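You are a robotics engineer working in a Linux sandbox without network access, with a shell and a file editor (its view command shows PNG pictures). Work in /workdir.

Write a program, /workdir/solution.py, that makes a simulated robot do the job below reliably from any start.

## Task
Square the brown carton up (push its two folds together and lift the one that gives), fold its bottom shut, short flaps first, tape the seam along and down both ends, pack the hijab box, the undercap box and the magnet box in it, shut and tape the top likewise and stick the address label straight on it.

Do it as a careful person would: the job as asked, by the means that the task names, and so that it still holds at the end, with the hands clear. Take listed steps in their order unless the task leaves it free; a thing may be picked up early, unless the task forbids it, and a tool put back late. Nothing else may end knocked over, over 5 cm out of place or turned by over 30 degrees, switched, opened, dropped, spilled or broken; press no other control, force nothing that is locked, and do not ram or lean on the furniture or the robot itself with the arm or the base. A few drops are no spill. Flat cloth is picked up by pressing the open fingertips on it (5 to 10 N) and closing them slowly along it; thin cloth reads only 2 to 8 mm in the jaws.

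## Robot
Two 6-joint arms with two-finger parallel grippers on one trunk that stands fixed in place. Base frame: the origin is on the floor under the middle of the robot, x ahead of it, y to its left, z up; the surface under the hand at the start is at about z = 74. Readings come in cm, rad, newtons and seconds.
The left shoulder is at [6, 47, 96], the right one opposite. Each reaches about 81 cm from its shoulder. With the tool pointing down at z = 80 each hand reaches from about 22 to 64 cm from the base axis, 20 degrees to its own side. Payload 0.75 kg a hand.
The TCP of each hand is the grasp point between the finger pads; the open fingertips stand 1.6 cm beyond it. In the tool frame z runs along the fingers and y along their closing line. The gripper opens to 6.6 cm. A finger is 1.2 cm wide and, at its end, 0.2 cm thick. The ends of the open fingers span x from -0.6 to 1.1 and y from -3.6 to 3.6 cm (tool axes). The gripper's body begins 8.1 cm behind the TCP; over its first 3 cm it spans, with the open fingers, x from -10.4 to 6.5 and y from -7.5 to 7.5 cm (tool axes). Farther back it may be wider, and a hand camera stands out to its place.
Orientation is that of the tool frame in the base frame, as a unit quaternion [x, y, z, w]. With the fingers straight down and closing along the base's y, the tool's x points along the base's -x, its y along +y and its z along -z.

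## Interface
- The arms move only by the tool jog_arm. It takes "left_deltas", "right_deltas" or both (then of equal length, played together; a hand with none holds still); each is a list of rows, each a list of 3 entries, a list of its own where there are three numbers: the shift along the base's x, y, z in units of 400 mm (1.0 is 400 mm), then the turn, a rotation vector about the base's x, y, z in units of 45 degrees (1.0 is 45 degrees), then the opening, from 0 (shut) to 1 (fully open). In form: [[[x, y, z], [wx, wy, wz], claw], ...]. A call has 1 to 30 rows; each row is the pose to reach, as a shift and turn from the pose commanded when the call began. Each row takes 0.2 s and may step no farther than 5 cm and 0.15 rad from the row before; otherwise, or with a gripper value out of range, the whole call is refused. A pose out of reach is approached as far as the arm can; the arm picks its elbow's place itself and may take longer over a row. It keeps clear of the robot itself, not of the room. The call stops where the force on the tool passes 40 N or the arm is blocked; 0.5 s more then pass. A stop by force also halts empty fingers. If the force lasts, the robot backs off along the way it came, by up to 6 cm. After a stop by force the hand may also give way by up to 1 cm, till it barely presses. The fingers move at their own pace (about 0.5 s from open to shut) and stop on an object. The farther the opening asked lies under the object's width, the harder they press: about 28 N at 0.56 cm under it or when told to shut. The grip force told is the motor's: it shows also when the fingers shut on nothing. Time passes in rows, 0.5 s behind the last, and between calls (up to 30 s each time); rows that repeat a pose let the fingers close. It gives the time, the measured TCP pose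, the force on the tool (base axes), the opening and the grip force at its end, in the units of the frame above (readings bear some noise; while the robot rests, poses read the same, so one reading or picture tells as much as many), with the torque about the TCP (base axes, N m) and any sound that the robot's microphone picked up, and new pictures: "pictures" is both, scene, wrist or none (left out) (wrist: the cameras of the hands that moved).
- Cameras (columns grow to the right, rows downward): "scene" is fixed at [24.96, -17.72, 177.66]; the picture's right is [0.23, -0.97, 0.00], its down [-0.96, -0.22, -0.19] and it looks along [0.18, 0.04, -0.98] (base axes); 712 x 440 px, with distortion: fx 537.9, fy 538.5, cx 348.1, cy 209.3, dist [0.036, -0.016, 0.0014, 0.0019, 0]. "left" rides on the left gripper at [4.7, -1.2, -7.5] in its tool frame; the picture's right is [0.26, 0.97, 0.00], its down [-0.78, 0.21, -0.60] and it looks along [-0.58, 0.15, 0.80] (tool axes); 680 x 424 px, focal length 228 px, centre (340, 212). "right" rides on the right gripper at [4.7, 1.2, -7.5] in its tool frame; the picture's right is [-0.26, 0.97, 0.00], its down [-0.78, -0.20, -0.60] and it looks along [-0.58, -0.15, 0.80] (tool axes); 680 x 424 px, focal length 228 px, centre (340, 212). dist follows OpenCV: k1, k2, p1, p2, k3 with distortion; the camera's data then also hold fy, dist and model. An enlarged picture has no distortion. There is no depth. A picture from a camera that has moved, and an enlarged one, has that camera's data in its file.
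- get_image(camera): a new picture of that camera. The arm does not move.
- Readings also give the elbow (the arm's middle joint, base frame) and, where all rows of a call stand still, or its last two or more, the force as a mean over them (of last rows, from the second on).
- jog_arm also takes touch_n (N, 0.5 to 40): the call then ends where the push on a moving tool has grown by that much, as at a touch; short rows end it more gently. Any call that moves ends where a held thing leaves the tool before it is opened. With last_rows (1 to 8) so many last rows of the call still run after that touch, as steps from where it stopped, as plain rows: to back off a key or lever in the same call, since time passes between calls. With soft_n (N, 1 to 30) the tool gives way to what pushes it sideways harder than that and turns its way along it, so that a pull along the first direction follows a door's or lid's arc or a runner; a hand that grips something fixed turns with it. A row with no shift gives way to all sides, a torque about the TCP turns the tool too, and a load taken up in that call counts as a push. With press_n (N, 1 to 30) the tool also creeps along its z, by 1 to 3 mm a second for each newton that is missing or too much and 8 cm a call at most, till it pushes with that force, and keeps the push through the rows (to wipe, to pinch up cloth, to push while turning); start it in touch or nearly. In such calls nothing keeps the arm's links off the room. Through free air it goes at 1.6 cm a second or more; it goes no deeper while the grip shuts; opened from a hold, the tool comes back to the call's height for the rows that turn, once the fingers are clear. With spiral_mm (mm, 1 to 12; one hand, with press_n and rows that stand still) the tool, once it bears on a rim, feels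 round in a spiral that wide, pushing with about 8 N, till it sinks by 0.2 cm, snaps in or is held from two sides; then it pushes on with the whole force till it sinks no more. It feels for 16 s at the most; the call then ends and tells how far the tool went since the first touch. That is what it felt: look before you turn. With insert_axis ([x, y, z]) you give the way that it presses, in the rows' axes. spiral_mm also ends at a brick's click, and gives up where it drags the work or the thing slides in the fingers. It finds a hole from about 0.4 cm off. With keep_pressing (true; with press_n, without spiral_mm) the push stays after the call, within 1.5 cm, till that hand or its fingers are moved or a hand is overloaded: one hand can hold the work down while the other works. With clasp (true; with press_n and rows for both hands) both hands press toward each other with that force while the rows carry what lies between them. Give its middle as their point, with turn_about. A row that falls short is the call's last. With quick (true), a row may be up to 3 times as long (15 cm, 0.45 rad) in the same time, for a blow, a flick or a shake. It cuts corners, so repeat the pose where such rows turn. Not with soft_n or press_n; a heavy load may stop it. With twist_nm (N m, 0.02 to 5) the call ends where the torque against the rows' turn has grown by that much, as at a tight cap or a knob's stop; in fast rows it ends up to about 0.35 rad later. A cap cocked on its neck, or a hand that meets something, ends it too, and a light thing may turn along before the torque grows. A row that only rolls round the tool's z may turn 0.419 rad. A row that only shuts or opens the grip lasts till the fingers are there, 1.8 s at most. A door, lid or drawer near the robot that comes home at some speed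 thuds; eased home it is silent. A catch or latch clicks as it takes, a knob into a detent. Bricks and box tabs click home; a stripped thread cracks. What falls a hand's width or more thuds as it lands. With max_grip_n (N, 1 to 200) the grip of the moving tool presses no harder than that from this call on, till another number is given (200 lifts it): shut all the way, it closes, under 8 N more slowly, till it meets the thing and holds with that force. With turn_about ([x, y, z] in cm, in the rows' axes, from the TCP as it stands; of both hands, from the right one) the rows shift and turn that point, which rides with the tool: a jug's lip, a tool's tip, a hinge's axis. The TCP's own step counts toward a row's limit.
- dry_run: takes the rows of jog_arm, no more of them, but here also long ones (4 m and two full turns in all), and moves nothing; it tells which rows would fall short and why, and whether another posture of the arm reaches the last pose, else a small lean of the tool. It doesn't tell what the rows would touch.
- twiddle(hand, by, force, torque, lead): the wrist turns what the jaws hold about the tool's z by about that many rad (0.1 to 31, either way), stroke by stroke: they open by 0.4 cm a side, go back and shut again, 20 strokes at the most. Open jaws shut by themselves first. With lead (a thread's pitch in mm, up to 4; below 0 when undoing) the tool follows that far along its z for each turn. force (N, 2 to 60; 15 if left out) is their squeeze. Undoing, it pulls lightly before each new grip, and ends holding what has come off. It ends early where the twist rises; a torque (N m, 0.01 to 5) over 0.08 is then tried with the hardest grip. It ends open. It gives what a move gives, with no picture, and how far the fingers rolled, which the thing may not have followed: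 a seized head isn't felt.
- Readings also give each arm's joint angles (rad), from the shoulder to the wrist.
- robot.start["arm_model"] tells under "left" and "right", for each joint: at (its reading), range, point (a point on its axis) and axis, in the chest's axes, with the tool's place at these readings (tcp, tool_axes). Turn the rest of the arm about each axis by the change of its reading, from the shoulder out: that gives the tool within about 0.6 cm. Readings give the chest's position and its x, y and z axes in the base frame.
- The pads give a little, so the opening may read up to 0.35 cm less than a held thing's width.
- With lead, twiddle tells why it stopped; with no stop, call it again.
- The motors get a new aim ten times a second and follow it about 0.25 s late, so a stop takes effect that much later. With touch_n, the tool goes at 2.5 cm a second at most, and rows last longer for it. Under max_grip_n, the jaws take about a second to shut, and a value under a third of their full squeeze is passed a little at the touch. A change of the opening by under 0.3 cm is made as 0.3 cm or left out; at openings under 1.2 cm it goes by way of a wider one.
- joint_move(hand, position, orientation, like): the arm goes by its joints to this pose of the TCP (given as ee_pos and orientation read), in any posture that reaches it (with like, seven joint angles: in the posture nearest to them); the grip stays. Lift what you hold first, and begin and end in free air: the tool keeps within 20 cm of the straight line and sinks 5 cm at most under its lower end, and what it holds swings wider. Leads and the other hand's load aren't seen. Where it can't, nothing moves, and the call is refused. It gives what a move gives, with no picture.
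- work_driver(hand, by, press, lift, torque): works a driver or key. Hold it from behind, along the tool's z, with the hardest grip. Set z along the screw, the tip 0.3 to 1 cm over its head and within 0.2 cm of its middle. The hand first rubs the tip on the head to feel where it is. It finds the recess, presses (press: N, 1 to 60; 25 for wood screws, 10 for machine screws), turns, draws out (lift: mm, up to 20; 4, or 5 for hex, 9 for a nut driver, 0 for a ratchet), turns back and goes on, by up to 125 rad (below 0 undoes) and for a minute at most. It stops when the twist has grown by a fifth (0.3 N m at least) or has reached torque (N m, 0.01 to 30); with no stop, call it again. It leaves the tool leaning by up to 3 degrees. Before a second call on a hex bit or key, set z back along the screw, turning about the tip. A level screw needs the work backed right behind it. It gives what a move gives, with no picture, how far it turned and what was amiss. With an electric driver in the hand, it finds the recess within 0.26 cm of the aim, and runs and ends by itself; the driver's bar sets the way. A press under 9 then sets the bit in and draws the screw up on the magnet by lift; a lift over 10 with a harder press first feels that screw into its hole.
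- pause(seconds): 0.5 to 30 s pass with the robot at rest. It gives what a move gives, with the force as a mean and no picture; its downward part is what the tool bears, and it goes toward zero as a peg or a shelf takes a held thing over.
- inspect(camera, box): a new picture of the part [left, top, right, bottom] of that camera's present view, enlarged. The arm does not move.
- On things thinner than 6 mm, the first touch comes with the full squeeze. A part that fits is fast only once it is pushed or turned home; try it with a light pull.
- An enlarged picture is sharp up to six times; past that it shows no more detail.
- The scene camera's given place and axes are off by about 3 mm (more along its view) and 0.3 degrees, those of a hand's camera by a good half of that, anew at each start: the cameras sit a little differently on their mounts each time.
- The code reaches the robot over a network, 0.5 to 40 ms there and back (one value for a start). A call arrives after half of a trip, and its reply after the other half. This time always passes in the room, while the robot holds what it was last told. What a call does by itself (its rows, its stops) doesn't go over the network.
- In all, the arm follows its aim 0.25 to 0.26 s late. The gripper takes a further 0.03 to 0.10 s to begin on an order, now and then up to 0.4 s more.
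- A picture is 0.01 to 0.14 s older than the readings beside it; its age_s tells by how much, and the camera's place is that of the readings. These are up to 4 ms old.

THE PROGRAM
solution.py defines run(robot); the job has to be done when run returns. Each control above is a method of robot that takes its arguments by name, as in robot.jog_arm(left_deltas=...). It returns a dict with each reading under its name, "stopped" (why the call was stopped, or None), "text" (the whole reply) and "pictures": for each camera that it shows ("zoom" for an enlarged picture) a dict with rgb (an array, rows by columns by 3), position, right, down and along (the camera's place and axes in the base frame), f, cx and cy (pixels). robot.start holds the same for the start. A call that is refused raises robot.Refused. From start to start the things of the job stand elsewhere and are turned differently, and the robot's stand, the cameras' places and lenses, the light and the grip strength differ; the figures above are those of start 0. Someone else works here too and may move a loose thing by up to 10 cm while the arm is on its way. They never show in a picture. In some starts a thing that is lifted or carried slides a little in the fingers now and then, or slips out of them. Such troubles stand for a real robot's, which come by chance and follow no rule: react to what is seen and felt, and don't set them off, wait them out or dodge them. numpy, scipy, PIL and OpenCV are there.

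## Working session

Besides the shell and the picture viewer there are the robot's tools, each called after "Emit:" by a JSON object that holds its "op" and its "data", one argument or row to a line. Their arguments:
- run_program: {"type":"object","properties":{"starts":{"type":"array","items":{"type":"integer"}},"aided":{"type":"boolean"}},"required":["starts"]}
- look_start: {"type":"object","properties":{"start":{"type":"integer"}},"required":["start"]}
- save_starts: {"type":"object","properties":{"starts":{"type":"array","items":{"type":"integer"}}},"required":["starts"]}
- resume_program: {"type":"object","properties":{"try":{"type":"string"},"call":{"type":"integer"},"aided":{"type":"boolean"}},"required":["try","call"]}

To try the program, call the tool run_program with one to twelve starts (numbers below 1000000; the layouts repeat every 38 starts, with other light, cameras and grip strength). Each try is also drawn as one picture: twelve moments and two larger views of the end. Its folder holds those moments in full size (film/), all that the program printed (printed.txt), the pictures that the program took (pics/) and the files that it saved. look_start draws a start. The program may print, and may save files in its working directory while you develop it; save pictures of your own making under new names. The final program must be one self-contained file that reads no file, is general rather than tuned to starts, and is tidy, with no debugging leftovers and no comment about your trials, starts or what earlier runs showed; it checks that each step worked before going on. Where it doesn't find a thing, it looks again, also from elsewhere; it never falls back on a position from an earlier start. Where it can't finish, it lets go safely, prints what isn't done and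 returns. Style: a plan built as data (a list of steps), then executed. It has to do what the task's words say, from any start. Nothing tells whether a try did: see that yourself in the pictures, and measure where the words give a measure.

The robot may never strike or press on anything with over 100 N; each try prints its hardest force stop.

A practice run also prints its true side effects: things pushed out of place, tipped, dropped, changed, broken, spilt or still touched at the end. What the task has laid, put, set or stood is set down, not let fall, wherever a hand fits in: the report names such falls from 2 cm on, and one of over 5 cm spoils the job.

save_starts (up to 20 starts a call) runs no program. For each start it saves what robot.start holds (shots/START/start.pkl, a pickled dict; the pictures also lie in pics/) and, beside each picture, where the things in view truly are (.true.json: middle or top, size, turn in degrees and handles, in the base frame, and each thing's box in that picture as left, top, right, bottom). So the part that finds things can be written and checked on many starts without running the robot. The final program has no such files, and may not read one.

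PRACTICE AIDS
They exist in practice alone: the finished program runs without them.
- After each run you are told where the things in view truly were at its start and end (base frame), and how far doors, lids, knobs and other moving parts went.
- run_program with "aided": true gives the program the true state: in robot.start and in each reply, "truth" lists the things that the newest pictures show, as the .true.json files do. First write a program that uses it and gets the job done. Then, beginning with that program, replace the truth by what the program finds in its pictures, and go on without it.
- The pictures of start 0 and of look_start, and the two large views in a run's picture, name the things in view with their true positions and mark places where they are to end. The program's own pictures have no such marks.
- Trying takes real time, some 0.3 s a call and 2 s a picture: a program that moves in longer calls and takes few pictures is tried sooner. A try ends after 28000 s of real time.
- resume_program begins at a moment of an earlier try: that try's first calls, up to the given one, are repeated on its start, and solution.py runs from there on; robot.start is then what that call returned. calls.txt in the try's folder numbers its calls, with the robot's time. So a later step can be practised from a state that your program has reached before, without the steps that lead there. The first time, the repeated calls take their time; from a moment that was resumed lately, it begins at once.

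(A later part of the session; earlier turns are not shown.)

```bash
cd /workdir; ls; wc -l src/*; cat src/50_carton.py
```

```text
build.py
dev
endpics
gl
gt
lg
pics
runs
shots
sm
solution.py
src
src_bak1
src_bak10
src_bak11
src_bak12
src_bak13
src_bak2
src_bak3
src_bak4
src_bak5
src_bak6
src_bak7
src_bak8
src_bak9
start0
v
   119 src/10_geometry.py
   479 src/20_arms.py
   290 src/30_sight.py
   172 src/35_things.py
   293 src/40_job.py
   577 src/50_carton.py
   382 src/60_tape.py
   198 src/70_parking.py
   227 src/75_boxes.py
   126 src/80_label.py
    78 src/90_plan.py
  2941 total
# --------------------------------------------------------------------------------------------
# Making up the carton
# --------------------------------------------------------------------------------------------

SQUARE_ANGLES = range(60, 121, 3)
MOVABLE = ['carton'] + [box.name for box in BOXES]
FOLD_GRIP = 0.6
FOLDED_ANGLE, OVERBENT_ANGLE = 44, 155
OUTER_FINGER, INNER_FINGER = (vec(0, side * FOLD_GRIP * OPENING / 2, TIP) for side in (-1, 1))


def each_side(job, pose):
    """A waypoint for both hands: pose is given 1 for the left hand and -1 for the right."""
    return {job.left: pose(1), job.right: pose(-1)}


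def lifted(waypoint, height):
    return {arm: moved(pose, height * Z) for arm, pose in waypoint.items()}


def note_carton(job, place, height):
    job.carton = place
    half = SIDE - FLAP * sin_cos(min(job.flaps.near, job.flaps.far, 0))[0] if job.rim else TUBE
    job.room.blocks['carton'] = Block(place, 2 * END, 2 * half, height)


def find_lying_carton(job):
    place, angle = job.find('squared carton', lambda view: fit_lying_carton(
        view, job.carton, 8, SQUARE_ANGLES), job.carton.at(up=8), 19)
    note_carton(job, place.shifted(WIDTH / 2 * sin_cos(angle)[1]), WIDTH + 0.5)
    job.carton_view = job.found_in
    return angle


def find_carton(job, expected=None):
    """Finds the standing carton and how its flaps stand."""
    def fit(view):
        fits = (fit_standing_carton(view, job.rim, job.carton, expected or job.flaps, reach) for reach in (11, 22))
        return next(filter(None, fits), None)

    place, job.flaps = job.find('carton', fit, job.carton.at(up=job.rim - 3), 18)
    note_carton(job, place, job.rim + FLAP * max(sin_cos(angle)[1] for angle in job.flaps[:4]))
    job.carton_view = job.found_in


def confirm_carton(job):
    """Makes sure that nobody has moved the squared carton while the hands were on their way."""
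    faces = standing_carton(job.rim, job.flaps) if job.rim else lying_carton(90)
    edges = Edges(job.look()).without_robot()
    seen, score = edges.fit(faces, job.carton, 10, 20)
    here = edges.fit(faces, job.carton, 0.8, 2)[1]
    log('   confirm', rnd(job.carton.local(seen.at())), round(seen.yaw - job.carton.yaw), round(score, 2), round(here, 2))
    if (not seen.near(job.carton, 1.5, 4) and score > 1.12 * here
            and edges.novelty(Edges(job.carton_view), faces, seen) > 0.06):
        raise Trouble('the carton is no longer where it was')


def squaring_poses(job, place):
    """The left fingers as a stop at one fold, and the outer right finger behind the other."""
    lifter = lean(-place.u, 20, 90)
    behind = place.at(LENGTH / 2 + WIDTH + 1.8, -1)
    return {job.left: tip_at(place.at(-LENGTH / 2 - 1.7, -1), lean(place.u, 36, -90), 0),
            job.right: Pose(behind - lifter @ OUTER_FINGER, lifter, FOLD_GRIP)}


# Where both hands hold the carton's ends: how high and how far across, how far they are rolled
# about its length, and how far each is tilted about the line through its fingertips.
# The fingertips bear the carton's weight only at tilts up to about 15 degrees.
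Hold = namedtuple('Hold', 'up across roll tilts')
LYING_HOLD, STOOD_UP_HOLD = Hold(10.2, -2, 0, (10, 10)), Hold(TUBE + 2, 2.5, 90, (8, -8))
FLIP_HOLD, FLIPPED_HOLD = Hold(11, 0, 188, (-11, -11)), Hold(6.85, 0, 8, (11, 11))
SHIFTING_HOLD = Hold(14.5, 0, 90, (13, -13))


def clasp(job, place, hold, gap=0.0, squeeze=0.0):
    """Both hands with their fingertips on the carton's ends."""
    def pose(side):
        way = side * place.u
        R = turn(-place.u, hold.roll) @ lean(way, 90 - hold.tilts[side < 0])
        return tip_at(place.at(0, hold.across, hold.up) - (END + 0.05 + gap) * way, R, 0.6, squeeze * way)

    return each_side(job, pose)


def cradle(job, place, gap=0.0, squeeze=0.0, rim=UPRIGHT, diagonal=1):
    """Both hands with their open fingers astride two opposite corners of the standing carton."""
    def pose(side):
        middle, way = place.at(up=rim - 3.45), side * unit(place.u - diagonal * place.n)
        corner = middle - side * (END * place.u - diagonal * SIDE * place.n)
        return tip_at(corner + (1.9 - gap) * way, lean(way, 50), 0.7, squeeze * unit(middle - corner))

    return each_side(job, pose)


def flat_points(place):
    along = (-LENGTH / 2, LENGTH / 2 + WIDTH)
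    return place.world(grid(along, (-TUBE, TUBE), 1, 1.5).reshape(-1, 3))


def hands_points(waypoints):
    return np.vstack([outer_points(pose) for waypoint in waypoints for pose in waypoint.values()])


def squaring_points(job, place):
    """The low points that the carton and the hands take up while it is squared and picked up."""
    hands = [squaring_poses(job, place)] + [clasp(job, place, LYING_HOLD, gap) for gap in (0, 2)]
    leaning = np.vstack([grid((-LENGTH / 2 - up,) * 2, (-TUBE, TUBE), up, 1.5)[0] for up in range(9)])
    return np.vstack([flat_points(place), hands_points(hands), place.world(leaning)])


def squaring_place(job):
    def merit(place):
        room = job.room.clearance(squaring_points(job, place), MOVABLE)
        return min(1.0, room), place.x, min(2.0, room), -abs(place.y - min(job.carton.y, -13))

    return max((Place(max(x, job.room.edge + 9), y, -90) for x in (40, 38, 36) for y in range(-17, -5)),
               key=merit)


def floor_points(place):
    return place.world(grid((-END - 1.5, END + 1.5), (-SIDE - 1.5, SIDE + 1.5), 1, 1.5).reshape(-1, 3))


def bottom_up_place(upright):
    """The place for work on the bottom that goes with a place for work on the upright carton."""
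    return Place(upright.x, min(upright.y, -6), np.interp(upright.x, (37, 42), (-52, -58)))


def working_place(job):
    return job.standing if job.rim == UPRIGHT else bottom_up_place(job.standing)


def standing_points(job, place):
    """The low points that the standing carton takes up, and the hands that shift it."""
    return np.vstack([floor_points(place), floor_points(bottom_up_place(place)),
                      floor_points(taping_place(job)),
                      hands_points([cradle(job, place, 2)])])


def flipping_points(job, place):
    """The low points that the carton and the hands take up while it is turned over."""
    hands = [clasp(job, place, hold, gap) for hold in (FLIP_HOLD, FLIPPED_HOLD) for gap in (0, 2)]
    return np.vstack([floor_points(place), hands_points(hands)])


def roomiest(job, places, points, enough):
    """Those of the places whose points keep that clear of the fixed things, or come nearest to it."""
    room = [min(enough, job.room.clearance(points(job, place), MOVABLE)) for place in places]
    return [place for place, clearance in zip(places, room) if clearance > max(room) - 0.3]


def standing_places(job):
    """Places where both arms can work on the upright carton, the best first."""
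    return roomiest(job, [Place(max(x, job.room.edge + 7), y, yaw)
                          for x, y, yaw in ((37, -4, -49), (37, -6, -50), (36, -8, -51))], standing_points, 0)


def flipping_places(job, room):
    """Places where both arms can turn the carton over and then shift it, the best first."""
    places = [Place(max(x, job.room.edge + 8), y, -73)
              for x, y in ((41, -10), (39, -13), (37, -16), (42, -7), (42, -4))]
    return roomiest(job, [place for place in places if slack('left', cradle(job, place)[job.left]) > 4],
                    flipping_points, room)


# Where the left and the right fingertips may bear on the flat carton to slide it, the best first.
SLIDING_POINTS = [((-6, -3.5), (17, 3)), ((-3, -7), (15, 6)), ((2, -9), (13, 9))]


def sliding_poses(job, points, place, up=1.1, push=0):
    """The hands with their fingertips on those points of the flat carton that are not None."""
    leans = lean(heading(-80), 36, -90), lean(heading(75), 15)
    return {arm: tip_at(place.at(*point, up), R, 0, -push * Z)
            for arm, point, R in zip(job.body.arms, points, leans) if point}


def next_slide(job, start, goal):
    """Where the hands bear for a slide, and its end. The right hand alone brings it within reach."""
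    def usable(points, place):
        left, right = sliding_poses(job, points, place).values()
        return (slack('left', left) > 5.5 and job.room.clearance(outer_points(left), MOVABLE) > 1
                and min(left.p[0], right.p[0]) > max(job.room.edge + 4, 30))

    towards = unit(goal.at() - start.at() + 4 * Y)
    for distance, share, points in itertools.product(range(20), (1, 0.7, 0.4), SLIDING_POINTS):
        place = Place(*(start.at() + distance * towards)[:2], start.yaw)
        end = goal if share == 1 else place.toward(goal, share)
        if usable(points, place) and usable(points, end):
            if distance:
                return (None, (WIDTH / 2, 0)), Place(*(place.at() + 2 * towards)[:2], start.yaw)
            return points, end
    return SLIDING_POINTS[0], goal


def aimed_off(aim, goal, reached):
    """Where to aim next for a goal, after aiming like this has brought a thing that far."""
    return Place(*(aim + np.clip(np.subtract(goal, reached), (-1, -1, -5), (1, 1, 5))))


def slide_flat_carton(job):
    """Slides the flat carton under the fingertips to where both hands can work on it."""
    body, goal, aim = job.body, job.squaring, job.squaring
    find_flat_carton(job)
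    for _ in range(7):
        start = job.carton
        if start.near(goal, 1.5, 5):
            return
        points, end = next_slide(job, start, aim)
        hands = partial(sliding_poses, job, points)
        body.travel([hands(start, 5), hands(end)])
        body.settle(*hands(start))
        seen = fit_flat_carton(job.look(), start, 2, 5)
        stayed = seen and seen.near(start, 1.2, 3)
        if stayed:
            body.move([hands(start), hands(start, push=6)], speed=1)
            body.move([hands(start.toward(end, share), push=6) for share in np.linspace(0.2, 1, 5)],
                      speed=1, spin=0.05)
            body.move([hands(end), hands(end, 8)], speed=2)
        find_flat_carton(job)
        if stayed and end is aim:
            aim = aimed_off(aim, goal, job.carton)
    if not job.carton.near(goal, 2.5, 7):
        raise Trouble('the flat carton does not slide into place')


def on_arc(hinge, u, angle, radius=WIDTH):
    sin, cos = sin_cos(angle)
    return hinge + radius * (cos * u + sin * Z)


def raise_fold(job, finger_height):
    """Pushes the two folds together and lifts the right one until the carton is square.

    Gives the hinge that the fold turns about, or None if the carton stayed flat.
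    """
    body, left, right, u = job.body, job.left, job.right, job.carton.u
    down = squaring_poses(job, job.carton)
    body.travel([lifted(down, 7), down])
    body.move([lifted(down, 1.5)])
    body.settle(left, right)
    seen = fit_flat_carton(job.look(), job.carton, 2, 5)
    if not seen or not seen.near(job.carton, 0.7, 2.5):
        body.move([lifted(down, 8)])
        return None
    right.point = OUTER_FINGER
    body.move([lifted(down, 0.9)], speed=0.6)
    body.touch_down(body.arms, 1.75, 0.25)
    body.move([{left: Pose(left.pose.p - 0.3 * Z), right: Pose(right.pose.p + finger_height * Z)}],
              speed=0.7)
    for _ in range(4):
        body.shift(right, -0.81 * u)
        body.level(right)
    body.shift(right, -1.8 * u, speed=0.7)
    hinge = right.place() - WIDTH * u - 0.52 * Z

    def arc(angle, inward, ahead=0.5):
        return right.at(on_arc(hinge, u, angle, WIDTH - inward) - ahead * u, down[right].R)

    body.go(right, arc(14, 1.8, 0), arc(14, 0, 4), speed=0.6)
    body.go(right, arc(25, 2.8), arc(40, 2.2), arc(55, 1.6), speed=1.2)
    seen = fit_lying_carton(job.zoom(job.carton.at(4, 0, 6), 22), job.carton, 2, range(2, 80, 4))
    if seen and seen[1] > 30:
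        body.go(right, arc(65, 1.4), arc(75, 1.3), arc(86, 1.3), speed=1.2)
        return hinge
    body.go(right, arc(40, 1), arc(20, 0), arc(10, -1), arc(10, -3), speed=1.2)
    body.move([lifted(down, 8)], speed=2)
    right.empty()
    return None


def bend_past_square(job, hinge):
    """Rolls the right hand out of the fold onto the top wall, and leans the carton over with it."""
    body, left, right, place = job.body, job.left, job.right, job.carton
    fold, stop, u = right.place(), left.goal.p, place.u
    angle = math.degrees(math.acos((fold - hinge) @ u / WIDTH))
    body.go(right, right.at(fold, turn(place.n, 6) @ lean(place.n, 0), push=-4 * u - 6 * Z), spin=0.06)
    right.point = INNER_FINGER
    hinge = fold - FOLD_GRIP * OPENING * u + 0.3 * Z - on_arc(ZERO, u, angle)

    def on_top(angle, down, ahead=0.0):
        return right.at(on_arc(hinge, u, angle), turn(place.n, -10) @ lean(place.n, 18),
                        push=-ahead * u - down * Z)

    body.go(right, on_top(angle, 12, 4), spin=0.06)
    body.go(left, Pose(stop - 2 * u + Z), Pose(stop - 14 * u + 14 * Z))
    body.go(right, on_top(92, 12, 4), on_top(102, 11, 2.5), on_top(112, 9.5, 1), on_top(123, 8),
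            on_top(135, 7), speed=1.2)
    body.wait(30)
    body.go(right, on_top(122, 5), on_top(110, 3), on_top(98, 2), on_top(92, 0), speed=1.2)
    body.shift(right, 6 * Z, speed=2)
    right.empty()


def square_up(job):
    for finger_height in (0.88, 0.8, 0.96, 0.88, 0.72, 1.04):
        slide_flat_carton(job)
        hinge = raise_fold(job, finger_height)
        if hinge is not None:
            break
    else:
        raise Trouble('the flat carton does not open')
    bend_past_square(job, hinge)
    note_carton(job, job.carton, WIDTH + 0.5)
    if abs(find_lying_carton(job) - 90) > 13:
        raise Trouble('the carton does not stay square')


def move_carton(job, stages, force):
    """Squeezes the carton between both hands and takes it through the stages.

    Each stage gives the hands' poses for a gap to the carton or a squeeze on it.
    """
    body, first, last = job.body, stages[0], stages[-1]
    spread = job.rim and min(job.flaps.near, job.flaps.far) < -15
    approach = [lifted(first(9), 12), first(9), first(2)] if spread else [lifted(first(4), 16), first(2)]
    retreat = [last(9), lifted(last(9), 12)] if spread else [lifted(last(3.5), 2), lifted(last(4.5), 16)]
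    way = first(0, 1)[job.left].push
    body.travel(approach + [stage() for stage in stages])
    confirm_carton(job)
    body.move(approach[1:])
    body.settle(job.left, job.right)
    body.move([first()], speed=1)
    squeeze = force
    for _ in range(4):
        body.move([first(0, squeeze)], speed=1)
        # The softer an arm is, the better it tells the force.
        missing = force - np.average([-job.left.force() @ way, job.right.force() @ way],
                                     weights=[arm.give(way) ** 2 for arm in body.arms])
        log('   squeeze', round(squeeze, 1), 'missing', round(missing, 1), 'F', rnd(job.left.force()), rnd(job.right.force()), 'lag', rnd([job.left.lag() @ way, -job.right.lag() @ way]), 'give', round(job.left.give(way), 2), round(job.right.give(way), 2))
        squeeze = float(np.clip(squeeze + 1.1 * missing, force - 4, force + 6))
        if abs(missing) < 1:
            break
    if abs(missing) > 3:
        body.move(approach[::-1], speed=2)
        raise Trouble('the hands do not get hold of the carton')
    body.move([stage(0, squeeze) for stage in stages[:-1]], speed=2)
    if not body.move([last(0, squeeze), last(), last(2)], speed=1, may_stop=True):
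        body.move([last(2)], speed=1, may_stop=True)
    body.move(retreat, speed=3, may_stop=True)


def carry_carton(job, stages, force):
    """Carries the carton by its ends through places, each with its hold."""
    move_carton(job, [partial(clasp, job, *stage) for stage in stages], force)


def raised(hold, height):
    return hold._replace(up=hold.up + height)


def place_to_clasp(job, hold, planned):
    """The carton's place, or one a little nearer to the planned one if the hands need that room."""
    across = np.clip(job.carton.local(planned.at())[1], -1, 1)
    yaw = job.carton.yaw + np.clip(planned.yaw - job.carton.yaw, -5, 5)
    nearer = job.carton.shifted(0, across)._replace(yaw=yaw)
    return max((job.carton.toward(nearer, share) for share in (0, 0.5, 1)), key=lambda place: min(
        1.0, job.room.clearance(hands_points([clasp(job, place, hold, gap) for gap in (0, 2, 4)]), ['carton'])))


def rolling_hold(job, place):
    """A hold high enough for the carton's outer edge to swing clear of all things as it is stood up."""
    radius = math.hypot(TUBE - LYING_HOLD.across, LYING_HOLD.up)
    arc = vec(*((along, radius * cos - 1, -radius * sin) for along in np.linspace(-END, END, 9)
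                for sin, cos in map(sin_cos, range(30, 101, 7))))
    return max((raised(STOOD_UP_HOLD, height) for height in (5.5, 7.5, 9.5, 12)), key=lambda hold: min(
        1.5, job.room.clearance(place.world(arc + hold.up * Z), ['carton'])))


def stand_bottom_up(job):
    """Lifts the squared carton by its ends and stands it on its open top flaps."""
    job.rim = None
    find_lying_carton(job)
    start, goal = place_to_clasp(job, LYING_HOLD, job.squaring), working_place(job)
    over = goal._replace(yaw=start.yaw)
    high = rolling_hold(job, over)
    stages = [(start, LYING_HOLD), (start, LYING_HOLD._replace(up=high.up))]
    stages += [(over, Hold(high.up, 2.5 * roll / 45 - 2.5, roll, (10 - roll / 9,) * 2))
               for roll in range(0, 91, 10)]
    stages += [(over.toward(goal, share), high._replace(tilts=(8 * share, -8 * share)))
               for share in np.linspace(0.1, 1, 10)]
    carry_carton(job, stages + [(goal, raised(STOOD_UP_HOLD, up)) for up in (2, -0.2)], 5)
    job.rim, job.flaps = BOTTOM_UP, OPEN
    note_carton(job, goal, 2 * TUBE)
    find_carton(job)


def shifting_options(job, end):
    """The stages of each way to bring the carton to a place: lifted by its ends, or slid by its corners.

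    Pressed at its corners, a carton with no flap folded would collapse.
    """
    way = [job.carton.toward(end, share) for share in np.linspace(0, 1, 7)]
    slid = [[partial(cradle, job, place, rim=job.rim, diagonal=diagonal) for place in way] for diagonal in (1, -1)]
    if job.rim == UPRIGHT:
        return slid + [[partial(clasp, job, place, FLIPPED_HOLD) for place in way]]
    stages = [(way[0], SHIFTING_HOLD), *((place, raised(SHIFTING_HOLD, 1.5)) for place in way), (end, SHIFTING_HOLD)]
    return [[partial(clasp, job, *stage) for stage in stages]] + (slid if job.flaps.left > 45 else [])


def next_shift(job, goal):
    """The stages and the end of the longest shift toward a goal that the arms can make."""
    def ease(stages):
        waypoints = [stages[0](4)] + [stage() for stage in stages]
        room = job.room.clearance(hands_points(waypoints), ['carton']) + 1.5
        return min(room / 10, *(best_posture(arm.hand, [waypoint[arm] for waypoint in waypoints])[1]
                                for arm in job.body.arms))

    options = [(stages, end) for end in (job.carton.toward(goal, share) for share in (1, 0.6, 0.3))
               for stages in shifting_options(job, end)]
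    return max(options, key=lambda option: min(-0.02, ease(option[0])))


def shift_carton(job, goal, distance=2.0, angle=3.5):
    """Brings the standing carton to a place, unless it is near enough."""
    aim = goal
    find_carton(job)
    for _ in range(4):
        if job.carton.near(goal, distance, angle):
            return
        stages, end = next_shift(job, aim)
        move_carton(job, stages, 4 if stages[0].func is cradle else 5)
        note_carton(job, end, job.room.blocks['carton'].height)
        find_carton(job)
        if end.near(aim, 0.1, 0.1):
            aim = aimed_off(aim, goal, job.carton)
    if not job.carton.near(goal, distance + 1, angle + 3):
        raise Trouble('the carton does not come to its place')


def turn_over(job):
    """Lifts the carton by its ends and turns it from its top flaps onto its taped bottom."""
    job.rim, job.flaps, goal = BOTTOM_UP, SHUT, job.flipping
    shift_carton(job, goal)
    start = place_to_clasp(job, FLIP_HOLD, goal)
    stages = [(start.toward(goal, share), Hold(18.5, 0, 188 - 180 * share, (-11 * sin_cos(180 * share)[1],) * 2))
              for share in np.linspace(0, 1, 19)]
    carry_carton(job, [(start, FLIP_HOLD)] + stages + [(goal, raised(FLIPPED_HOLD, up)) for up in (2, -0.4)], 7)
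    job.rim, job.flaps = UPRIGHT, OPEN
    note_carton(job, goal, UPRIGHT + FLAP)
    find_carton(job)


def fold_short_flaps(job):
    """Folds both short flaps in and pinches each against its wall, so that they stay down."""
    shift_carton(job, working_place(job), 3, 6)
    body, place, hinge = job.body, job.carton, job.rim - 0.35

    def at(inward, up, push_in=0, push_down=0, grip=1.0):
        def pose(side):
            way = side * place.u
            return tip_at(place.at(0, 3, hinge + up) + (inward - END + 0.2) * way, lean(place.n, 20),
                          grip, push_in * way - push_down * Z)
        return each_side(job, pose)

    body.travel([at(-7, 10), at(1.4, -2.8)])
    confirm_carton(job)
    body.move([at(-7, 6)])
    body.settle(job.left, job.right)
    body.move([at(-4.5, 5.7), at(-3.4, 5.5, 2), at(-1, 4.5, 2, 2), at(1, 2.7, 1, 3),
               at(1.6, 0.5, 0, 3), at(1.4, -2.8, 0, 3)], speed=1.5)
    spans = {arm: min(OPENING, 0.55 + (TABLE + hinge + 0.4 - arm.place()[2])
                      * math.tan(math.radians(180 - OVERBENT_ANGLE))) for arm in body.arms}
    body.move([{arm: at(span / 2 - 0.2, -2.8, 0, 2, 1 + (span / OPENING - 1) * share)[arm]
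                for arm, span in spans.items()} for share in (0.3, 0.6, 1)], hold=4, may_stop=True)
    body.wait(10)
    body.move([at(1.2, -2.8)], hold=2, may_stop=True)
    body.move([at(1.2, 2), at(-5, 11)], speed=2)
    find_carton(job, job.flaps._replace(right=85, left=85, shear=0))
    if min(job.flaps.left, job.flaps.right) < 60:
        raise Trouble('the short flaps do not stay down')


def on_long_flaps(job, angles, sense, backing, gap=0.0, wide=0.0):
    """The shut fingers at the far flap (left hand) and the near one, and the ways in which they push.

    sense is 1 to fold the flaps in and -1 to spread them. wide takes the hands farther apart.
    A hand that is backing stays by the crease, where its push does not turn the flap.
    """
    place = job.carton

    def pose(side):
        angle = angles[int(side < 0)]
        radius = np.interp(angle, (-20, 0, 35, 55, 90), (5.6, 5.9, 5.9, 5.1, 5.6)) if sense > 0 else 5.6
        if backing[int(side < 0)]:
            angle, radius = (angle, 2.0) if angle < 20 else (0, -1.5)
        inward, (sin, cos) = -side * place.n, sin_cos(angle)
        along, way = sin * inward + cos * Z, sense * (cos * inward - sin * Z)
        swing, tilt, offset = (-30, 55 - 9 * max(sin, 0), 0.7 + 0.4 * sense) if side > 0 else (115, 35, 0)
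        hinge = place.at(offset, 0, job.rim) - (SIDE - wide * min(sin, 0)) * inward
        tip = hinge + radius * along - (gap + 0.15 + 0.45 * cos) * way
        return tip_at(tip, lean(heading(place.yaw + swing), tilt, -90 * side), 0, way)

    return each_side(job, pose)


def pushing(waypoint, forces):
    return {arm: pose._replace(push=force * pose.push) for (arm, pose), force in zip(waypoint.items(), forces)}


def turn_long_flaps(job, first, last, sense):
    """Turns the flaps, pushing as hard as it takes to keep up with them. Tells whether they gave way."""
    body, spans = job.body, np.abs(last - first)
    forces = np.full(2, 4.0)
    for turned in (12, *np.linspace(21, spans.max(), int(spans.max() / 14))):
        angles = first + sense * np.minimum(turned, spans)
        waypoint = on_long_flaps(job, angles, sense, spans == 0)
        # The flatter a flap lies, the less backing its push needs.
        most = np.where(spans, 11, np.interp(angles[spans.argmax()], (35, 50, 85), (11, 6.5, 0)))
        for _ in range(5):
            forces = np.clip(forces, 0, most)
            if not body.move([pushing(waypoint, forces)], speed=1.5, may_stop=True):
                return False
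            lags = vec(*((pose.p - arm.pose.p) @ pose.push for arm, pose in waypoint.items()))
            forces += np.clip(0.8 * lags / [arm.give(pose.push) for arm, pose in waypoint.items()], -2.5, 2.5)
            if all((lags < 0.5) | (forces > most + 0.5)):
                break
        if lags.sum() > 3:
            return False
    return True


def bend_long_flaps(job, first, last, rest):
    """Takes the far flap and the near one from their first angles to their last ones.

    The hand at a flap that stays keeps the carton from sliding. The others leave at the angle rest.
    Tells whether the flaps gave way.
    """
    body, backing, sense = job.body, first == last, np.sign(sum(last - first))
    rest = np.where(backing, first, rest)

    def beside(angles, gap=0.0, wide=0.0):
        return pushing(on_long_flaps(job, angles, sense, backing, gap, wide), (0, 0))

    entry = [lifted(beside(first, 3.5, 3), 6), beside(first, 3.5, 3), beside(first, 3.5)]
    body.travel(entry + [beside(first), beside(last)])
    confirm_carton(job)
    body.move(entry[1:])
    body.settle(job.left, job.right)
    body.move([beside(first, 0.3)], speed=1.5)
    if not turn_long_flaps(job, first, last, sense):
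        body.move([{arm: Pose(arm.pose.p + Z, push=ZERO) for arm in body.arms}, entry[0]], speed=1.5)
        return False
    body.wait(10)
    leaving = [beside(angles, gap) for angles, gap in zip(np.linspace(last, rest, 7), np.linspace(0, 1, 7))]
    for arms in ([job.left], [job.right]) if sense > 0 else [body.arms]:
        body.move([{arm: waypoint[arm] for arm in arms} for waypoint in leaving + [lifted(beside(rest, 1.5), 6)]],
                  speed=1.5)
    return True


def fold_long_flaps(job):
    """Folds the long flaps in: together if they are spread, else one after the other.

    A fresh crease gives all at once, which would leave a push on the other flap with no backing.
    """
    shift_carton(job, working_place(job), 3, 5)
    spread = max(job.flaps.far, job.flaps.near) < -20
    for folding in [(True, True)] if spread else [(True, False), (False, True)]:
        first = vec(job.flaps.far, job.flaps.near)
        if first[list(folding)].min() >= FOLDED_ANGLE:
            continue
        gave = bend_long_flaps(job, first, np.where(folding, 90, first), 20)
        far, near = np.where(folding, AJAR.far, first)
        find_carton(job, job.flaps._replace(far=far, near=near) if gave else None)
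        if not gave and max(job.flaps.near, job.flaps.far) < 15:
            fold_short_flaps(job)
        if not gave or vec(job.flaps.far, job.flaps.near)[list(folding)].min() < FOLDED_ANGLE:
            raise Trouble('the long flaps do not fold down')


def spread_long_flaps(job):
    """Bends the long flaps outward, so that the hand that packs fits between them."""
    shift_carton(job, job.standing)
    bend_long_flaps(job, np.minimum((job.flaps.far, job.flaps.near), 0), vec(-66, -74), -10)
    find_carton(job, Flaps(-SPREAD, 0, -SPREAD, 0))
    if max(job.flaps.near, job.flaps.far) > -20:
        raise Trouble('the long flaps do not stay spread')
```

```bash
cd /workdir; cat src/70_parking.py src/75_boxes.py src/90_plan.py
```

```text
# --------------------------------------------------------------------------------------------
# Making room: the boxes wait where they are out of the way and can be taken to be packed
# --------------------------------------------------------------------------------------------

# How far the fingers are tilted along the box, and how far along it they hold it.
Grasp = namedtuple('Grasp', 'tilt along')
SPREAD = 34


def take(count, things):
    return list(itertools.islice(things, count))


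def on_box(box, grasp, place=Place(0, 0, 0)):
    return Pose(place.at(grasp.along, 0, box.size[2] - 0.6), lean(place.u, grasp.tilt), 1)


def packing_grasp(box):
    """The grasp that keeps the hand's camera inside the wall when the box lies across the carton."""
    return Grasp(22, min(3.0, box.size[0] / 2 - 3.2))


def descent_points(pose):
    return np.vstack([outer_points(moved(pose, up * Z)) for up in (0, 5)])


def can_reach(job, pose, without, spare=0.4, hand='left'):
    """Whether a hand can come down to a pose."""
    if slack(hand, pose) < 3.5:
        return False
    points = descent_points(pose)
    return (job.room.clearance(points, without) > spare and points[:, 2].min() > TABLE + 0.2
            and best_posture(hand, [moved(pose, 6 * Z), pose])[1] > -0.03)


def possible_grasps(job, box, place, without):
    """The grasps that take a box from a place, each with the way round that it goes with."""
    far = box.size[0] / 2 - 2.2
    for spare, tilt, along, way in itertools.product((1.0, 0.4), (0, 15, -15, 28, -28, 40), (0, -far, far),
                                                     place.both_ways()):
        if can_reach(job, on_box(box, Grasp(tilt, along), way), without, spare):
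            yield Grasp(tilt, along), way


def footprint(box, step=1.4):
    length, width, _ = box.size
    return grid((-length / 2, length / 2), (-width / 2, width / 2), 1, step).reshape(-1, 3)


# Where the fingertip begins, its shift, how hard it presses down, and where that brings the box.
Nudge = namedtuple('Nudge', 'tip shift press end')


def nudges(box, start):
    """The ways for a fingertip to move a box: by pushing against a side, or by bearing on its top."""
    length, width, height = box.size
    spread = (length ** 2 + width ** 2) / 12
    for distance, side in itertools.product((2, 4, 7, 10), (0, 90, 180, 270)):
        way, half = heading(start.yaw + side), (width if side % 180 else length) / 2
        for offset in length * vec(-0.35, -0.15, 0, 0.15, 0.35) if side % 180 and distance < 5 else (0,):
            share = distance / (spread + offset ** 2)
            x, y, _ = start.at() + spread * share * way
            yield Nudge(start.at(up=1.2) + offset * np.cross(Z, way) - (half + 1.8) * way, (distance + 1.3) * way,
                        0, Place(x, y, start.yaw - math.degrees(offset * share)))
    for distance, way in itertools.product((4, 7, 10, 13), map(heading, range(0, 360, 20))):
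        x, y, _ = start.at() + distance * way
        # Borne on too near its leading edge, the box would tip over it.
        lead = (vec(length, width) / 2 - 0.9 * height) * (way @ start.axes)[:2]
        yield Nudge(start.at(*lead, height), distance * way, 6, Place(x, y, start.yaw))


def nudging_plan(job, box):
    """An arm, its pose and a nudge that bring a box within the left hand's grasp, or nearer to it."""
    def ease(place):
        return (len(take(6, possible_grasps(job, box, place, [box.name])))
                + min(10, max(slack('left', on_box(box, Grasp(28, 0), way)) for way in place.both_ways())))

    start, options = job.boxes[box], []
    for nudge in nudges(box, start):
        swept = np.vstack([start.toward(nudge.end, share).world(footprint(box)) for share in (0.3, 0.6, 1)])
        if job.room.clearance(swept, [box.name]) > 0.6 and job.room.elbow_room(swept).min() > 0.5:
            options.append((ease(nudge.end) - norm(nudge.shift) / 6 - nudge.press / 2, nudge))
    least = ease(start) - 3
    for _, nudge in sorted((option for option in options if option[0] > least), key=lambda option: -option[0]):
        tilts, touched = ((12, 24, 35), [box.name]) if nudge.press else ((15, 30, 45, 58), [])
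        for tilt, arm, swing, roll in itertools.product(tilts, job.body.arms, (0, 25, -25, 50, -50), (0, 90, -90)):
            pose = tip_at(nudge.tip, lean(heading(bearing(nudge.tip - SHOULDER[arm.hand]) + swing), tilt, roll), 0)
            if (can_reach(job, pose, touched, hand=arm.hand)
                    and can_reach(job, moved(pose, nudge.shift), [box.name], hand=arm.hand)):
                return arm, pose, nudge
    return None


def open_carton(place):
    return Block(place, 2 * END, 2 * (SIDE + FLAP * sin_cos(SPREAD)[0]), UPRIGHT + FLAP)


def needed_points(job):
    """The low points that the carton and the hands take up until the boxes are packed."""
    points = [standing_points(job, job.standing)]
    if job.rim != UPRIGHT:
        points.append(flipping_points(job, job.flipping))
    if job.rim is None:
        slide = [job.carton.toward(job.squaring, share) for share in np.linspace(0, 1, 6)]
        points += [squaring_points(job, job.squaring)] + [flat_points(place) for place in slide]
    points = np.vstack(points)
    return points[points[:, 2] < TABLE + 4.8]


class Spots:
    """The places where a box could wait if it were the only one: its own first, then the roomiest.

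    margin is the room to keep where a touch would do no harm: to the carton and the other boxes.
    """

    def __init__(self, job, box, margin):
        room, needed = job.room, spatial.cKDTree(needed_points(job)[:, :2])
        self.box, self.margin, hold = box, margin, on_box(box, packing_grasp(box))
        self.body, self.hand = Place(0, 0, 0).world(footprint(box)), descent_points(hold)
        self.places = np.array(job.boxes[box].both_ways() + list(itertools.product(
            np.arange(26.5, 58), np.arange(6, 42), range(0, 360, 15))))
        self.spare = np.full(len(self.places), 1.0)
        self._need(4.0, [hold.p - WRIST_TO_TCP * hold.R[:, 2]],
                   lambda wrists: ARM_LENGTH - np.linalg.norm(wrists - SHOULDER['left'], axis=-1))
        self._need(0.5, self.body, room.elbow_room)
        self._need(0.7, self.body, partial(room.distances, without=MOVABLE))
        self._need(margin, self.hand, partial(block_distance, open_carton(job.standing)))
        self._need(0.5, self.hand, partial(room.distances, without=MOVABLE))
        self._need(0.6 + 0.6 * margin, Place(0, 0, 0).world(footprint(box, 0.7)),
                   lambda points: needed.query(points[..., :2], distance_upper_bound=3)[0])
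        own = (self.places[:, :2] == job.boxes[box][:2]).all(axis=1)
        away = np.linalg.norm(self.places[:, :2] - job.standing[:2], axis=1)
        order = np.argsort(-(9 * own + self.spare + away / 100))
        self.places = self.places[np.r_[order[:50], order[50::1 + len(order) // 600]]]

    def _world(self, points):
        (x, y, z), (middle_x, middle_y, yaw) = np.transpose(points), self.places.T[..., None]
        sin, cos = np.sin(np.radians(yaw)), np.cos(np.radians(yaw))
        return np.stack(np.broadcast_arrays(middle_x + x * cos - y * sin, middle_y + x * sin + y * cos, z),
                        axis=-1)

    def _need(self, least, points, distance):
        spare = np.minimum(self.spare, distance(self._world(points)).min(axis=1) - least)
        self.places, self.spare = self.places[spare > 0], spare[spare > 0]

    def clear_of(self, blocks, with_fingers=False):
        """For each block, which spots keep the box clear of it."""
        points = self._world(np.vstack([self.body, self.hand[with_fingers & (self.hand[:, 2] < TABLE + 6)]]))
        return np.array([block_distance(block, points).min(axis=1) > 0.7 + self.margin / 2 for block in blocks],
                        bool).reshape(len(blocks), len(points))


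class Parking:
    """A search for moves that bring the boxes to spots where none blocks the hand's way to another."""

    def __init__(self, job, boxes, margin):
        self.job, self.spots, self.together = job, {box: Spots(job, box, margin) for box in boxes}, {}
        for first, later in itertools.combinations(boxes, 2):
            blocks = [Block(Place(*place), *later.size) for place in self.spots[later].places]
            self.together[later, first] = self.spots[first].clear_of(blocks, with_fingers=True)
            self.together[first, later] = self.together[later, first].T

    def plan(self):
        return self._moves({box: np.ones(len(spots.places), bool) for box, spots in self.spots.items()})

    def _goals(self, box, options):
        """The spots that are free for a box now, each with the options that it leaves to the others."""
        blocks = [self.job.room.blocks[other.name] for other in self.job.boxes if other != box]
        for index in np.flatnonzero(options[box] & self.spots[box].clear_of(blocks).all(axis=0)):
            left = {other: options[other] & self.together[box, other][index] for other in options if other != box}
            if all(map(np.any, left.values())) and all(self.together[a, b][np.ix_(left[a], left[b])].any()
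                                                       for a, b in itertools.combinations(left, 2)):
                yield Place(*self.spots[box].places[index]), left

    def _moves(self, options):
        """The moves, or None. options tells which spots are open to each box that still needs one."""
        job = self.job
        for box in options:
            start, tried = job.boxes[box], []
            grasps = take(6, possible_grasps(job, box, start, [box.name]))
            for goal, left in self._goals(box, options):
                stays, hold = goal.near(start, 0.01, 0.01), on_box(box, packing_grasp(box), goal)
                if len(tried) == 10 or not (stays or grasps):
                    break
                if (any(goal.near(place, 1.5, 20) for place in tried)
                        or best_posture('left', [moved(hold, 6 * Z), hold])[1] < 0.05):
                    continue
                moves = ((box, grasp, way, end) for grasp, way in grasps for end in goal.both_ways()
                         if can_reach(job, on_box(box, grasp, end), [box.name]))
                moves = [] if stays else take(1, moves)
                if stays or moves:
                    tried.append(goal)
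                    note_box(job, box, goal)
                    rest = self._moves(left)
                    note_box(job, box, start)
                    if rest is not None:
                        return moves + rest
        return None if options else []
# --------------------------------------------------------------------------------------------
# Moving and packing the boxes
# --------------------------------------------------------------------------------------------

BOX_WEIGHT, BOX_GRIP = 1.0, 20
FLOOR = 0.35


# A box in the left hand: the TCP's pose in its axes, where it stood, and how its top looked then.
Load = namedtuple('Load', 'box hold origin lettering')


def holds_box(job, box):
    return abs(job.left.opening - box.size[1] + 0.1) < 0.45


def look_closely(job, box, place, doubt):
    """The box's place as the left hand's camera sees it, if it is still about there.

    That camera tells the place along the box, whose ends it sees at a slant, only within a doubt.
    """
    seen = fit_box(job.wrist_view(job.left), box, place, doubt, 18)
    if not seen:
        return None
    along, across, _ = place.local(seen[0].at())
    if abs(along) > doubt or not seen[0].near(place.shifted(along), 1.8, 15):
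        return None
    return place.shifted(np.clip(along, -0.4, 0.4), across)._replace(yaw=seen[0].yaw)


def hover_over(job, box, grasp, place):
    """Brings the open left hand over a box. Gives the box's place as the hand sees it."""
    body, arm, pose = job.body, job.left, on_box(box, grasp, place)
    for doubt in (1.8, 4):
        body.reach(arm, moved(pose, 7 * Z), pose)
        body.shift(arm, -2.5 * Z)
        body.settle(arm)
        seen = look_closely(job, box, place, doubt)
        if seen:
            return seen
        body.shift(arm, 5 * Z)
        find_box(job, box)
        if not job.boxes[box].near(place, 0.8, 6):
            break
    raise Trouble(f'the {box.name} is no longer where it was')


def lettering(view, pose, box, hold):
    """The print on top of a held box as the hand's camera shows it if the box sits like that."""
    length, width, height = box.size
    points = seen_on(grid((-length / 2, length / 2), (0.6 - width / 2, width / 2 - 0.6), height, 0.15), hold, pose)
    light = view.sample(view.light, points)
    pattern = ((ndimage.gaussian_filter(light, 1.2) - ndimage.gaussian_filter(light, 4))
               * ndimage.minimum_filter(view.inside(view.project(points)), 9))
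    return pattern / (norm(pattern) + 1e-6)


def take_box(job, box, grasp, place):
    body, arm, place = job.body, job.left, hover_over(job, box, grasp, place)
    pose = on_box(box, grasp, place)
    body.go(arm, moved(pose, 3 * Z), speed=1)
    body.settle(arm)
    body.go(arm, pose, speed=1)
    if arm.lag()[2] < -0.9:
        body.shift(arm, 7 * Z)
        raise Trouble(f'the fingers do not get round the {box.name}')
    body.go(arm, Pose(grip=0), hold=7, max_grip_n=BOX_GRIP)
    hold = Pose(place.local(arm.pose.p) * (1, 0, 1), on_box(box, grasp).R)
    corners = np.vstack(cuboid(box.size)[1:])
    arm.carry(-hold.p @ hold.R, BOX_WEIGHT, (box.size[2] / 2 * Z - hold.p) @ hold.R, (corners - hold.p) @ hold.R)
    del job.room.blocks[box.name]
    job.held = Load(box, hold, place, lettering(job.wrist_view(arm), arm.pose, box, hold))
    body.shift(arm, 7 * Z, speed=1.2, may_stop=True)
    if not holds_box(job, box):
        raise Trouble(f'the {box.name} does not come up')


def hold_now(job):
    """The TCP's pose in the axes of the held box, which may have slid between the fingers."""
    (box, hold, _, before), arm = job.held, job.left
    if not holds_box(job, box):
        raise Trouble(f'the {box.name} has slipped out of the fingers')
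    view = job.wrist_view(arm)

    def merit(other):
        change = norm(other.p - hold.p) + 6 * norm(rotvec(other.R @ hold.R.T))
        return float((lettering(view, arm.pose, box, other) * before).sum()) - 0.03 * change

    seen, match = best_hold(hold, merit, np.arange(-2.4, 2.5, 0.4), (0, 0.3, 0.6, 0.9), range(-28, 29, 4))
    log('   hold_now', box.name, rnd(seen.p - hold.p), rnd(np.degrees(rotvec(seen.R @ hold.R.T))[1]), round(match, 2))
    return seen if match > 0.4 else hold


def holding_at(hold, base, axes):
    """The pose that gives the held box these axes, with the middle of its base at a point."""
    return Pose(base + axes @ hold.p, axes @ hold.R)


def let_go(job):
    job.left.empty()
    job.held = None
    job.body.go(job.left, job.left.pose, Pose(grip=1), hold=4)


def set_box_down(job, goal):
    body, arm, box = job.body, job.left, job.held.box
    pose = holding_at(job.held.hold, goal.at(), goal.axes)
    body.reach(arm, moved(pose, 7 * Z), pose)
    pose = holding_at(hold_now(job), goal.at(), goal.axes)
    body.go(arm, moved(pose, 5 * Z))
    body.settle(arm)
    body.go(arm, moved(pose, -0.5 * Z), speed=1)
    let_go(job)
    note_box(job, box, goal)
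    body.shift(arm, 8 * Z, speed=2)


def nudge_box(job, arm, pose, nudge):
    body, end, way = job.body, moved(pose, nudge.shift), unit(nudge.shift)
    job.stand_clear(arms=[other for other in body.arms if other is not arm])
    body.reach(arm, moved(pose, 8 * Z), pose, end)
    body.go(arm, moved(pose, 4 * Z))
    body.settle(arm)
    body.go(arm, pose, speed=1)
    if arm.lag()[2] > -0.9:
        body.go(arm, Pose(push=-nudge.press * Z), end._replace(push=-nudge.press * Z + 2 * way), speed=0.8)
    body.go(arm, Pose(push=ZERO), Pose(arm.goal.p + 8 * Z - way), speed=2)


def choose_parking(job, boxes):
    """Chooses the places for the work on the carton. Gives the moves of boxes that they call for."""
    standing = [job.standing] if job.rim else standing_places(job)
    for margin in (1, 0):
        flipping = [job.flipping] if job.rim == UPRIGHT else flipping_places(job, 0.7 + 0.8 * margin)
        for job.flipping, job.standing in itertools.product(flipping, standing):
            moves = Parking(job, boxes, margin).plan()
            if moves is not None:
                return moves
    raise Trouble('there is no room for the boxes beside the carton')


def boxes_stayed(job):
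    """Looks for the boxes, and tells whether they are where they were left, out of the way."""
    noted, needed = dict(job.boxes), needed_points(job)
    find_boxes(job)
    return all(job.boxes[box].near(place, 2, 20) and block_distance(job.room.blocks[box.name], needed).min() > 0.2
               for box, place in noted.items())


def make_room(job):
    """Brings the boxes out of the way of the work on the carton, and within reach to be packed."""
    find_boxes(job)
    for _ in range(7):
        stuck = [box for box, place in job.boxes.items()
                 if not any(possible_grasps(job, box, place, MOVABLE[1:]))]
        nudging = next(filter(None, (nudging_plan(job, box) for box in stuck)), None)
        if nudging:
            nudge_box(job, *nudging)
            find_boxes(job)
            continue
        moves = choose_parking(job, [box for box in job.boxes if box not in stuck])
        for box, grasp, start, goal in moves:
            take_box(job, box, grasp, start)
            set_box_down(job, goal)
        if (not moves or boxes_stayed(job)) and not stuck:
            return
    raise Trouble('a box is out of reach')


def keep_room(job):
    if not boxes_stayed(job):
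        make_room(job)


def packing_path(job, box, hold, level):
    """The held box's way down into the middle of the carton, where it lies across it.

    The hand leans as far as it must to reach, so that the box lands on its near lower edge.
    """
    place, half = job.carton, box.size[1] / 2

    def pose(way, up):
        for angle in range(0, 41):
            axes = turn(-place.n, angle) @ way.axes
            edge = place.at(-half + 0.22 * min(max(angle - 17, 0), up * 3), 0, level + up)
            leaning = holding_at(hold, edge + half * turn(-place.n, angle) @ place.u, axes)
            if slack('left', leaning) > 3.6:
                break
        return leaning

    paths = [[pose(way, up) for up in np.linspace(20 - level, 0, 9)]
             for way in place._replace(yaw=place.yaw - 90).both_ways()]
    paths.sort(key=lambda path: abs(path[-1].R[:, 2] @ place.u))
    return max(paths, key=lambda path: min(-0.02, best_posture('left', path)[1]))


def pack(job, box):
    """Lays a box across the middle of the carton, on the boxes that are in it."""
    body, arm, grasp = job.body, job.left, packing_grasp(box)
    level = FLOOR + sum(other.size[2] for other in BOXES if other not in job.boxes)
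    shift_carton(job, job.standing, 2.5, 7)
    for _ in range(2):
        find_box(job, box)
        ways = [way for way in job.boxes[box].both_ways()
                if can_reach(job, on_box(box, grasp, way), [box.name], 0.1)]
        if ways:
            break
        make_room(job)
    else:
        raise Trouble(f'the hand cannot take the {box.name} to pack it')
    take_box(job, box, grasp, ways[0])
    body.reach(arm, *packing_path(job, box, job.held.hold, level))
    confirm_carton(job)
    hold = hold_now(job)
    if not same_hold(hold, job.held.hold, 1.8, 15):
        raise Trouble(f'the {box.name} has slid in the fingers')
    path = packing_path(job, box, hold, level)
    body.go(arm, *path[:3], speed=1.5)
    body.settle(arm, times=2)
    body.go(arm, *path[3:], moved(path[-1], -0.4 * Z), speed=0.8)
    let_go(job)
    body.go(arm, *path[-2::-1], speed=1.5)
    across = job.carton._replace(yaw=job.carton.yaw + 90)
    seen, _ = job.find(f'{box.name} in the carton', lambda view: fit_box(view, box, across, 3, 15, level),
                       across.at(up=level), 12)
    log('   packed', rnd(job.carton.local(seen.at())), round(seen.yaw - across.yaw))
    del job.boxes[box]
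# --------------------------------------------------------------------------------------------
# The plan
# --------------------------------------------------------------------------------------------

Step = namedtuple('Step', 'what action tries', defaults=(4,))

PLAN = [
    Step('find the things', survey, 2),
    Step('move the boxes out of the way', make_room, 6),
    Step('square the carton up', square_up),
    Step('stand the carton bottom up', stand_bottom_up),
    Step('fold the short bottom flaps', fold_short_flaps),
    Step('fold the long bottom flaps', fold_long_flaps),
    Step('tape the bottom', tape_seam),
    Step('see that the tape gun is back', tidy_gun_away, 2),
    Step('see that the boxes are out of the way', keep_room),
    Step('turn the carton over', turn_over),
    Step('spread the long top flaps', spread_long_flaps),
    *(Step(f'pack the {box.name}', partial(pack, box=box)) for box in BOXES),
    Step('fold the short top flaps', fold_short_flaps),
    Step('fold the long top flaps', fold_long_flaps),
    Step('tape the top', tape_seam),
    Step('see that the tape gun is back', tidy_gun_away, 2),
    Step('stick the label on', label_carton),
    Step('see that the label is straight', check_label, 2),
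]


def back_off(job):
    """Takes the low hands off whatever they touch: back along the fingers, and then up."""
    low = {arm: arm.pose._replace(push=ZERO) for arm in job.body.arms if arm.place()[2] < TABLE + 27}
    if low:
        for up, speed in ((1.5, 1.5), (13.5, 2.5)):
            job.body.move([{arm: within_reach(arm.hand, moved(pose, up * Z - 3 * pose.R[:, 2]), 6)
                            for arm, pose in low.items()}], speed=speed, may_stop=True)


def put_things_down(job):
    """Puts the tape gun or a box that a hand still holds back where it was taken from."""
    if job.gun_hold and holds_gun(job):
        put_gun_back(job)
    job.right.empty()
    job.gun_hold = None
    if job.held not in (None, 'label'):
        if holds_box(job, job.held.box):
            set_box_down(job, job.held.origin)
        else:
            let_go(job)
    if job.held is None:
        job.left.empty()


def attempt(job, action):
    """Runs an action. Gives what went wrong, or None."""
    try:
        action(job)
    except (Trouble, job.robot.Refused) as trouble:
        return str(trouble)
    return None


def carry_out(job, step):
    for _ in range(step.tries):
        trouble = attempt(job, step.action)
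        if trouble is None:
            return True
        print(f'Trying to {step.what}: {trouble}.')
        for remedy in (back_off, put_things_down):
            attempt(job, remedy)
    return False


def run(robot):
    job, undone = Job(robot), list(PLAN)
    while undone and carry_out(job, undone[0]):
        undone.pop(0)
    attempt(job, Job.stand_clear)
    print('Not done: ' + '; '.join(step.what for step in undone) + '.' if undone else 'All done.')
```

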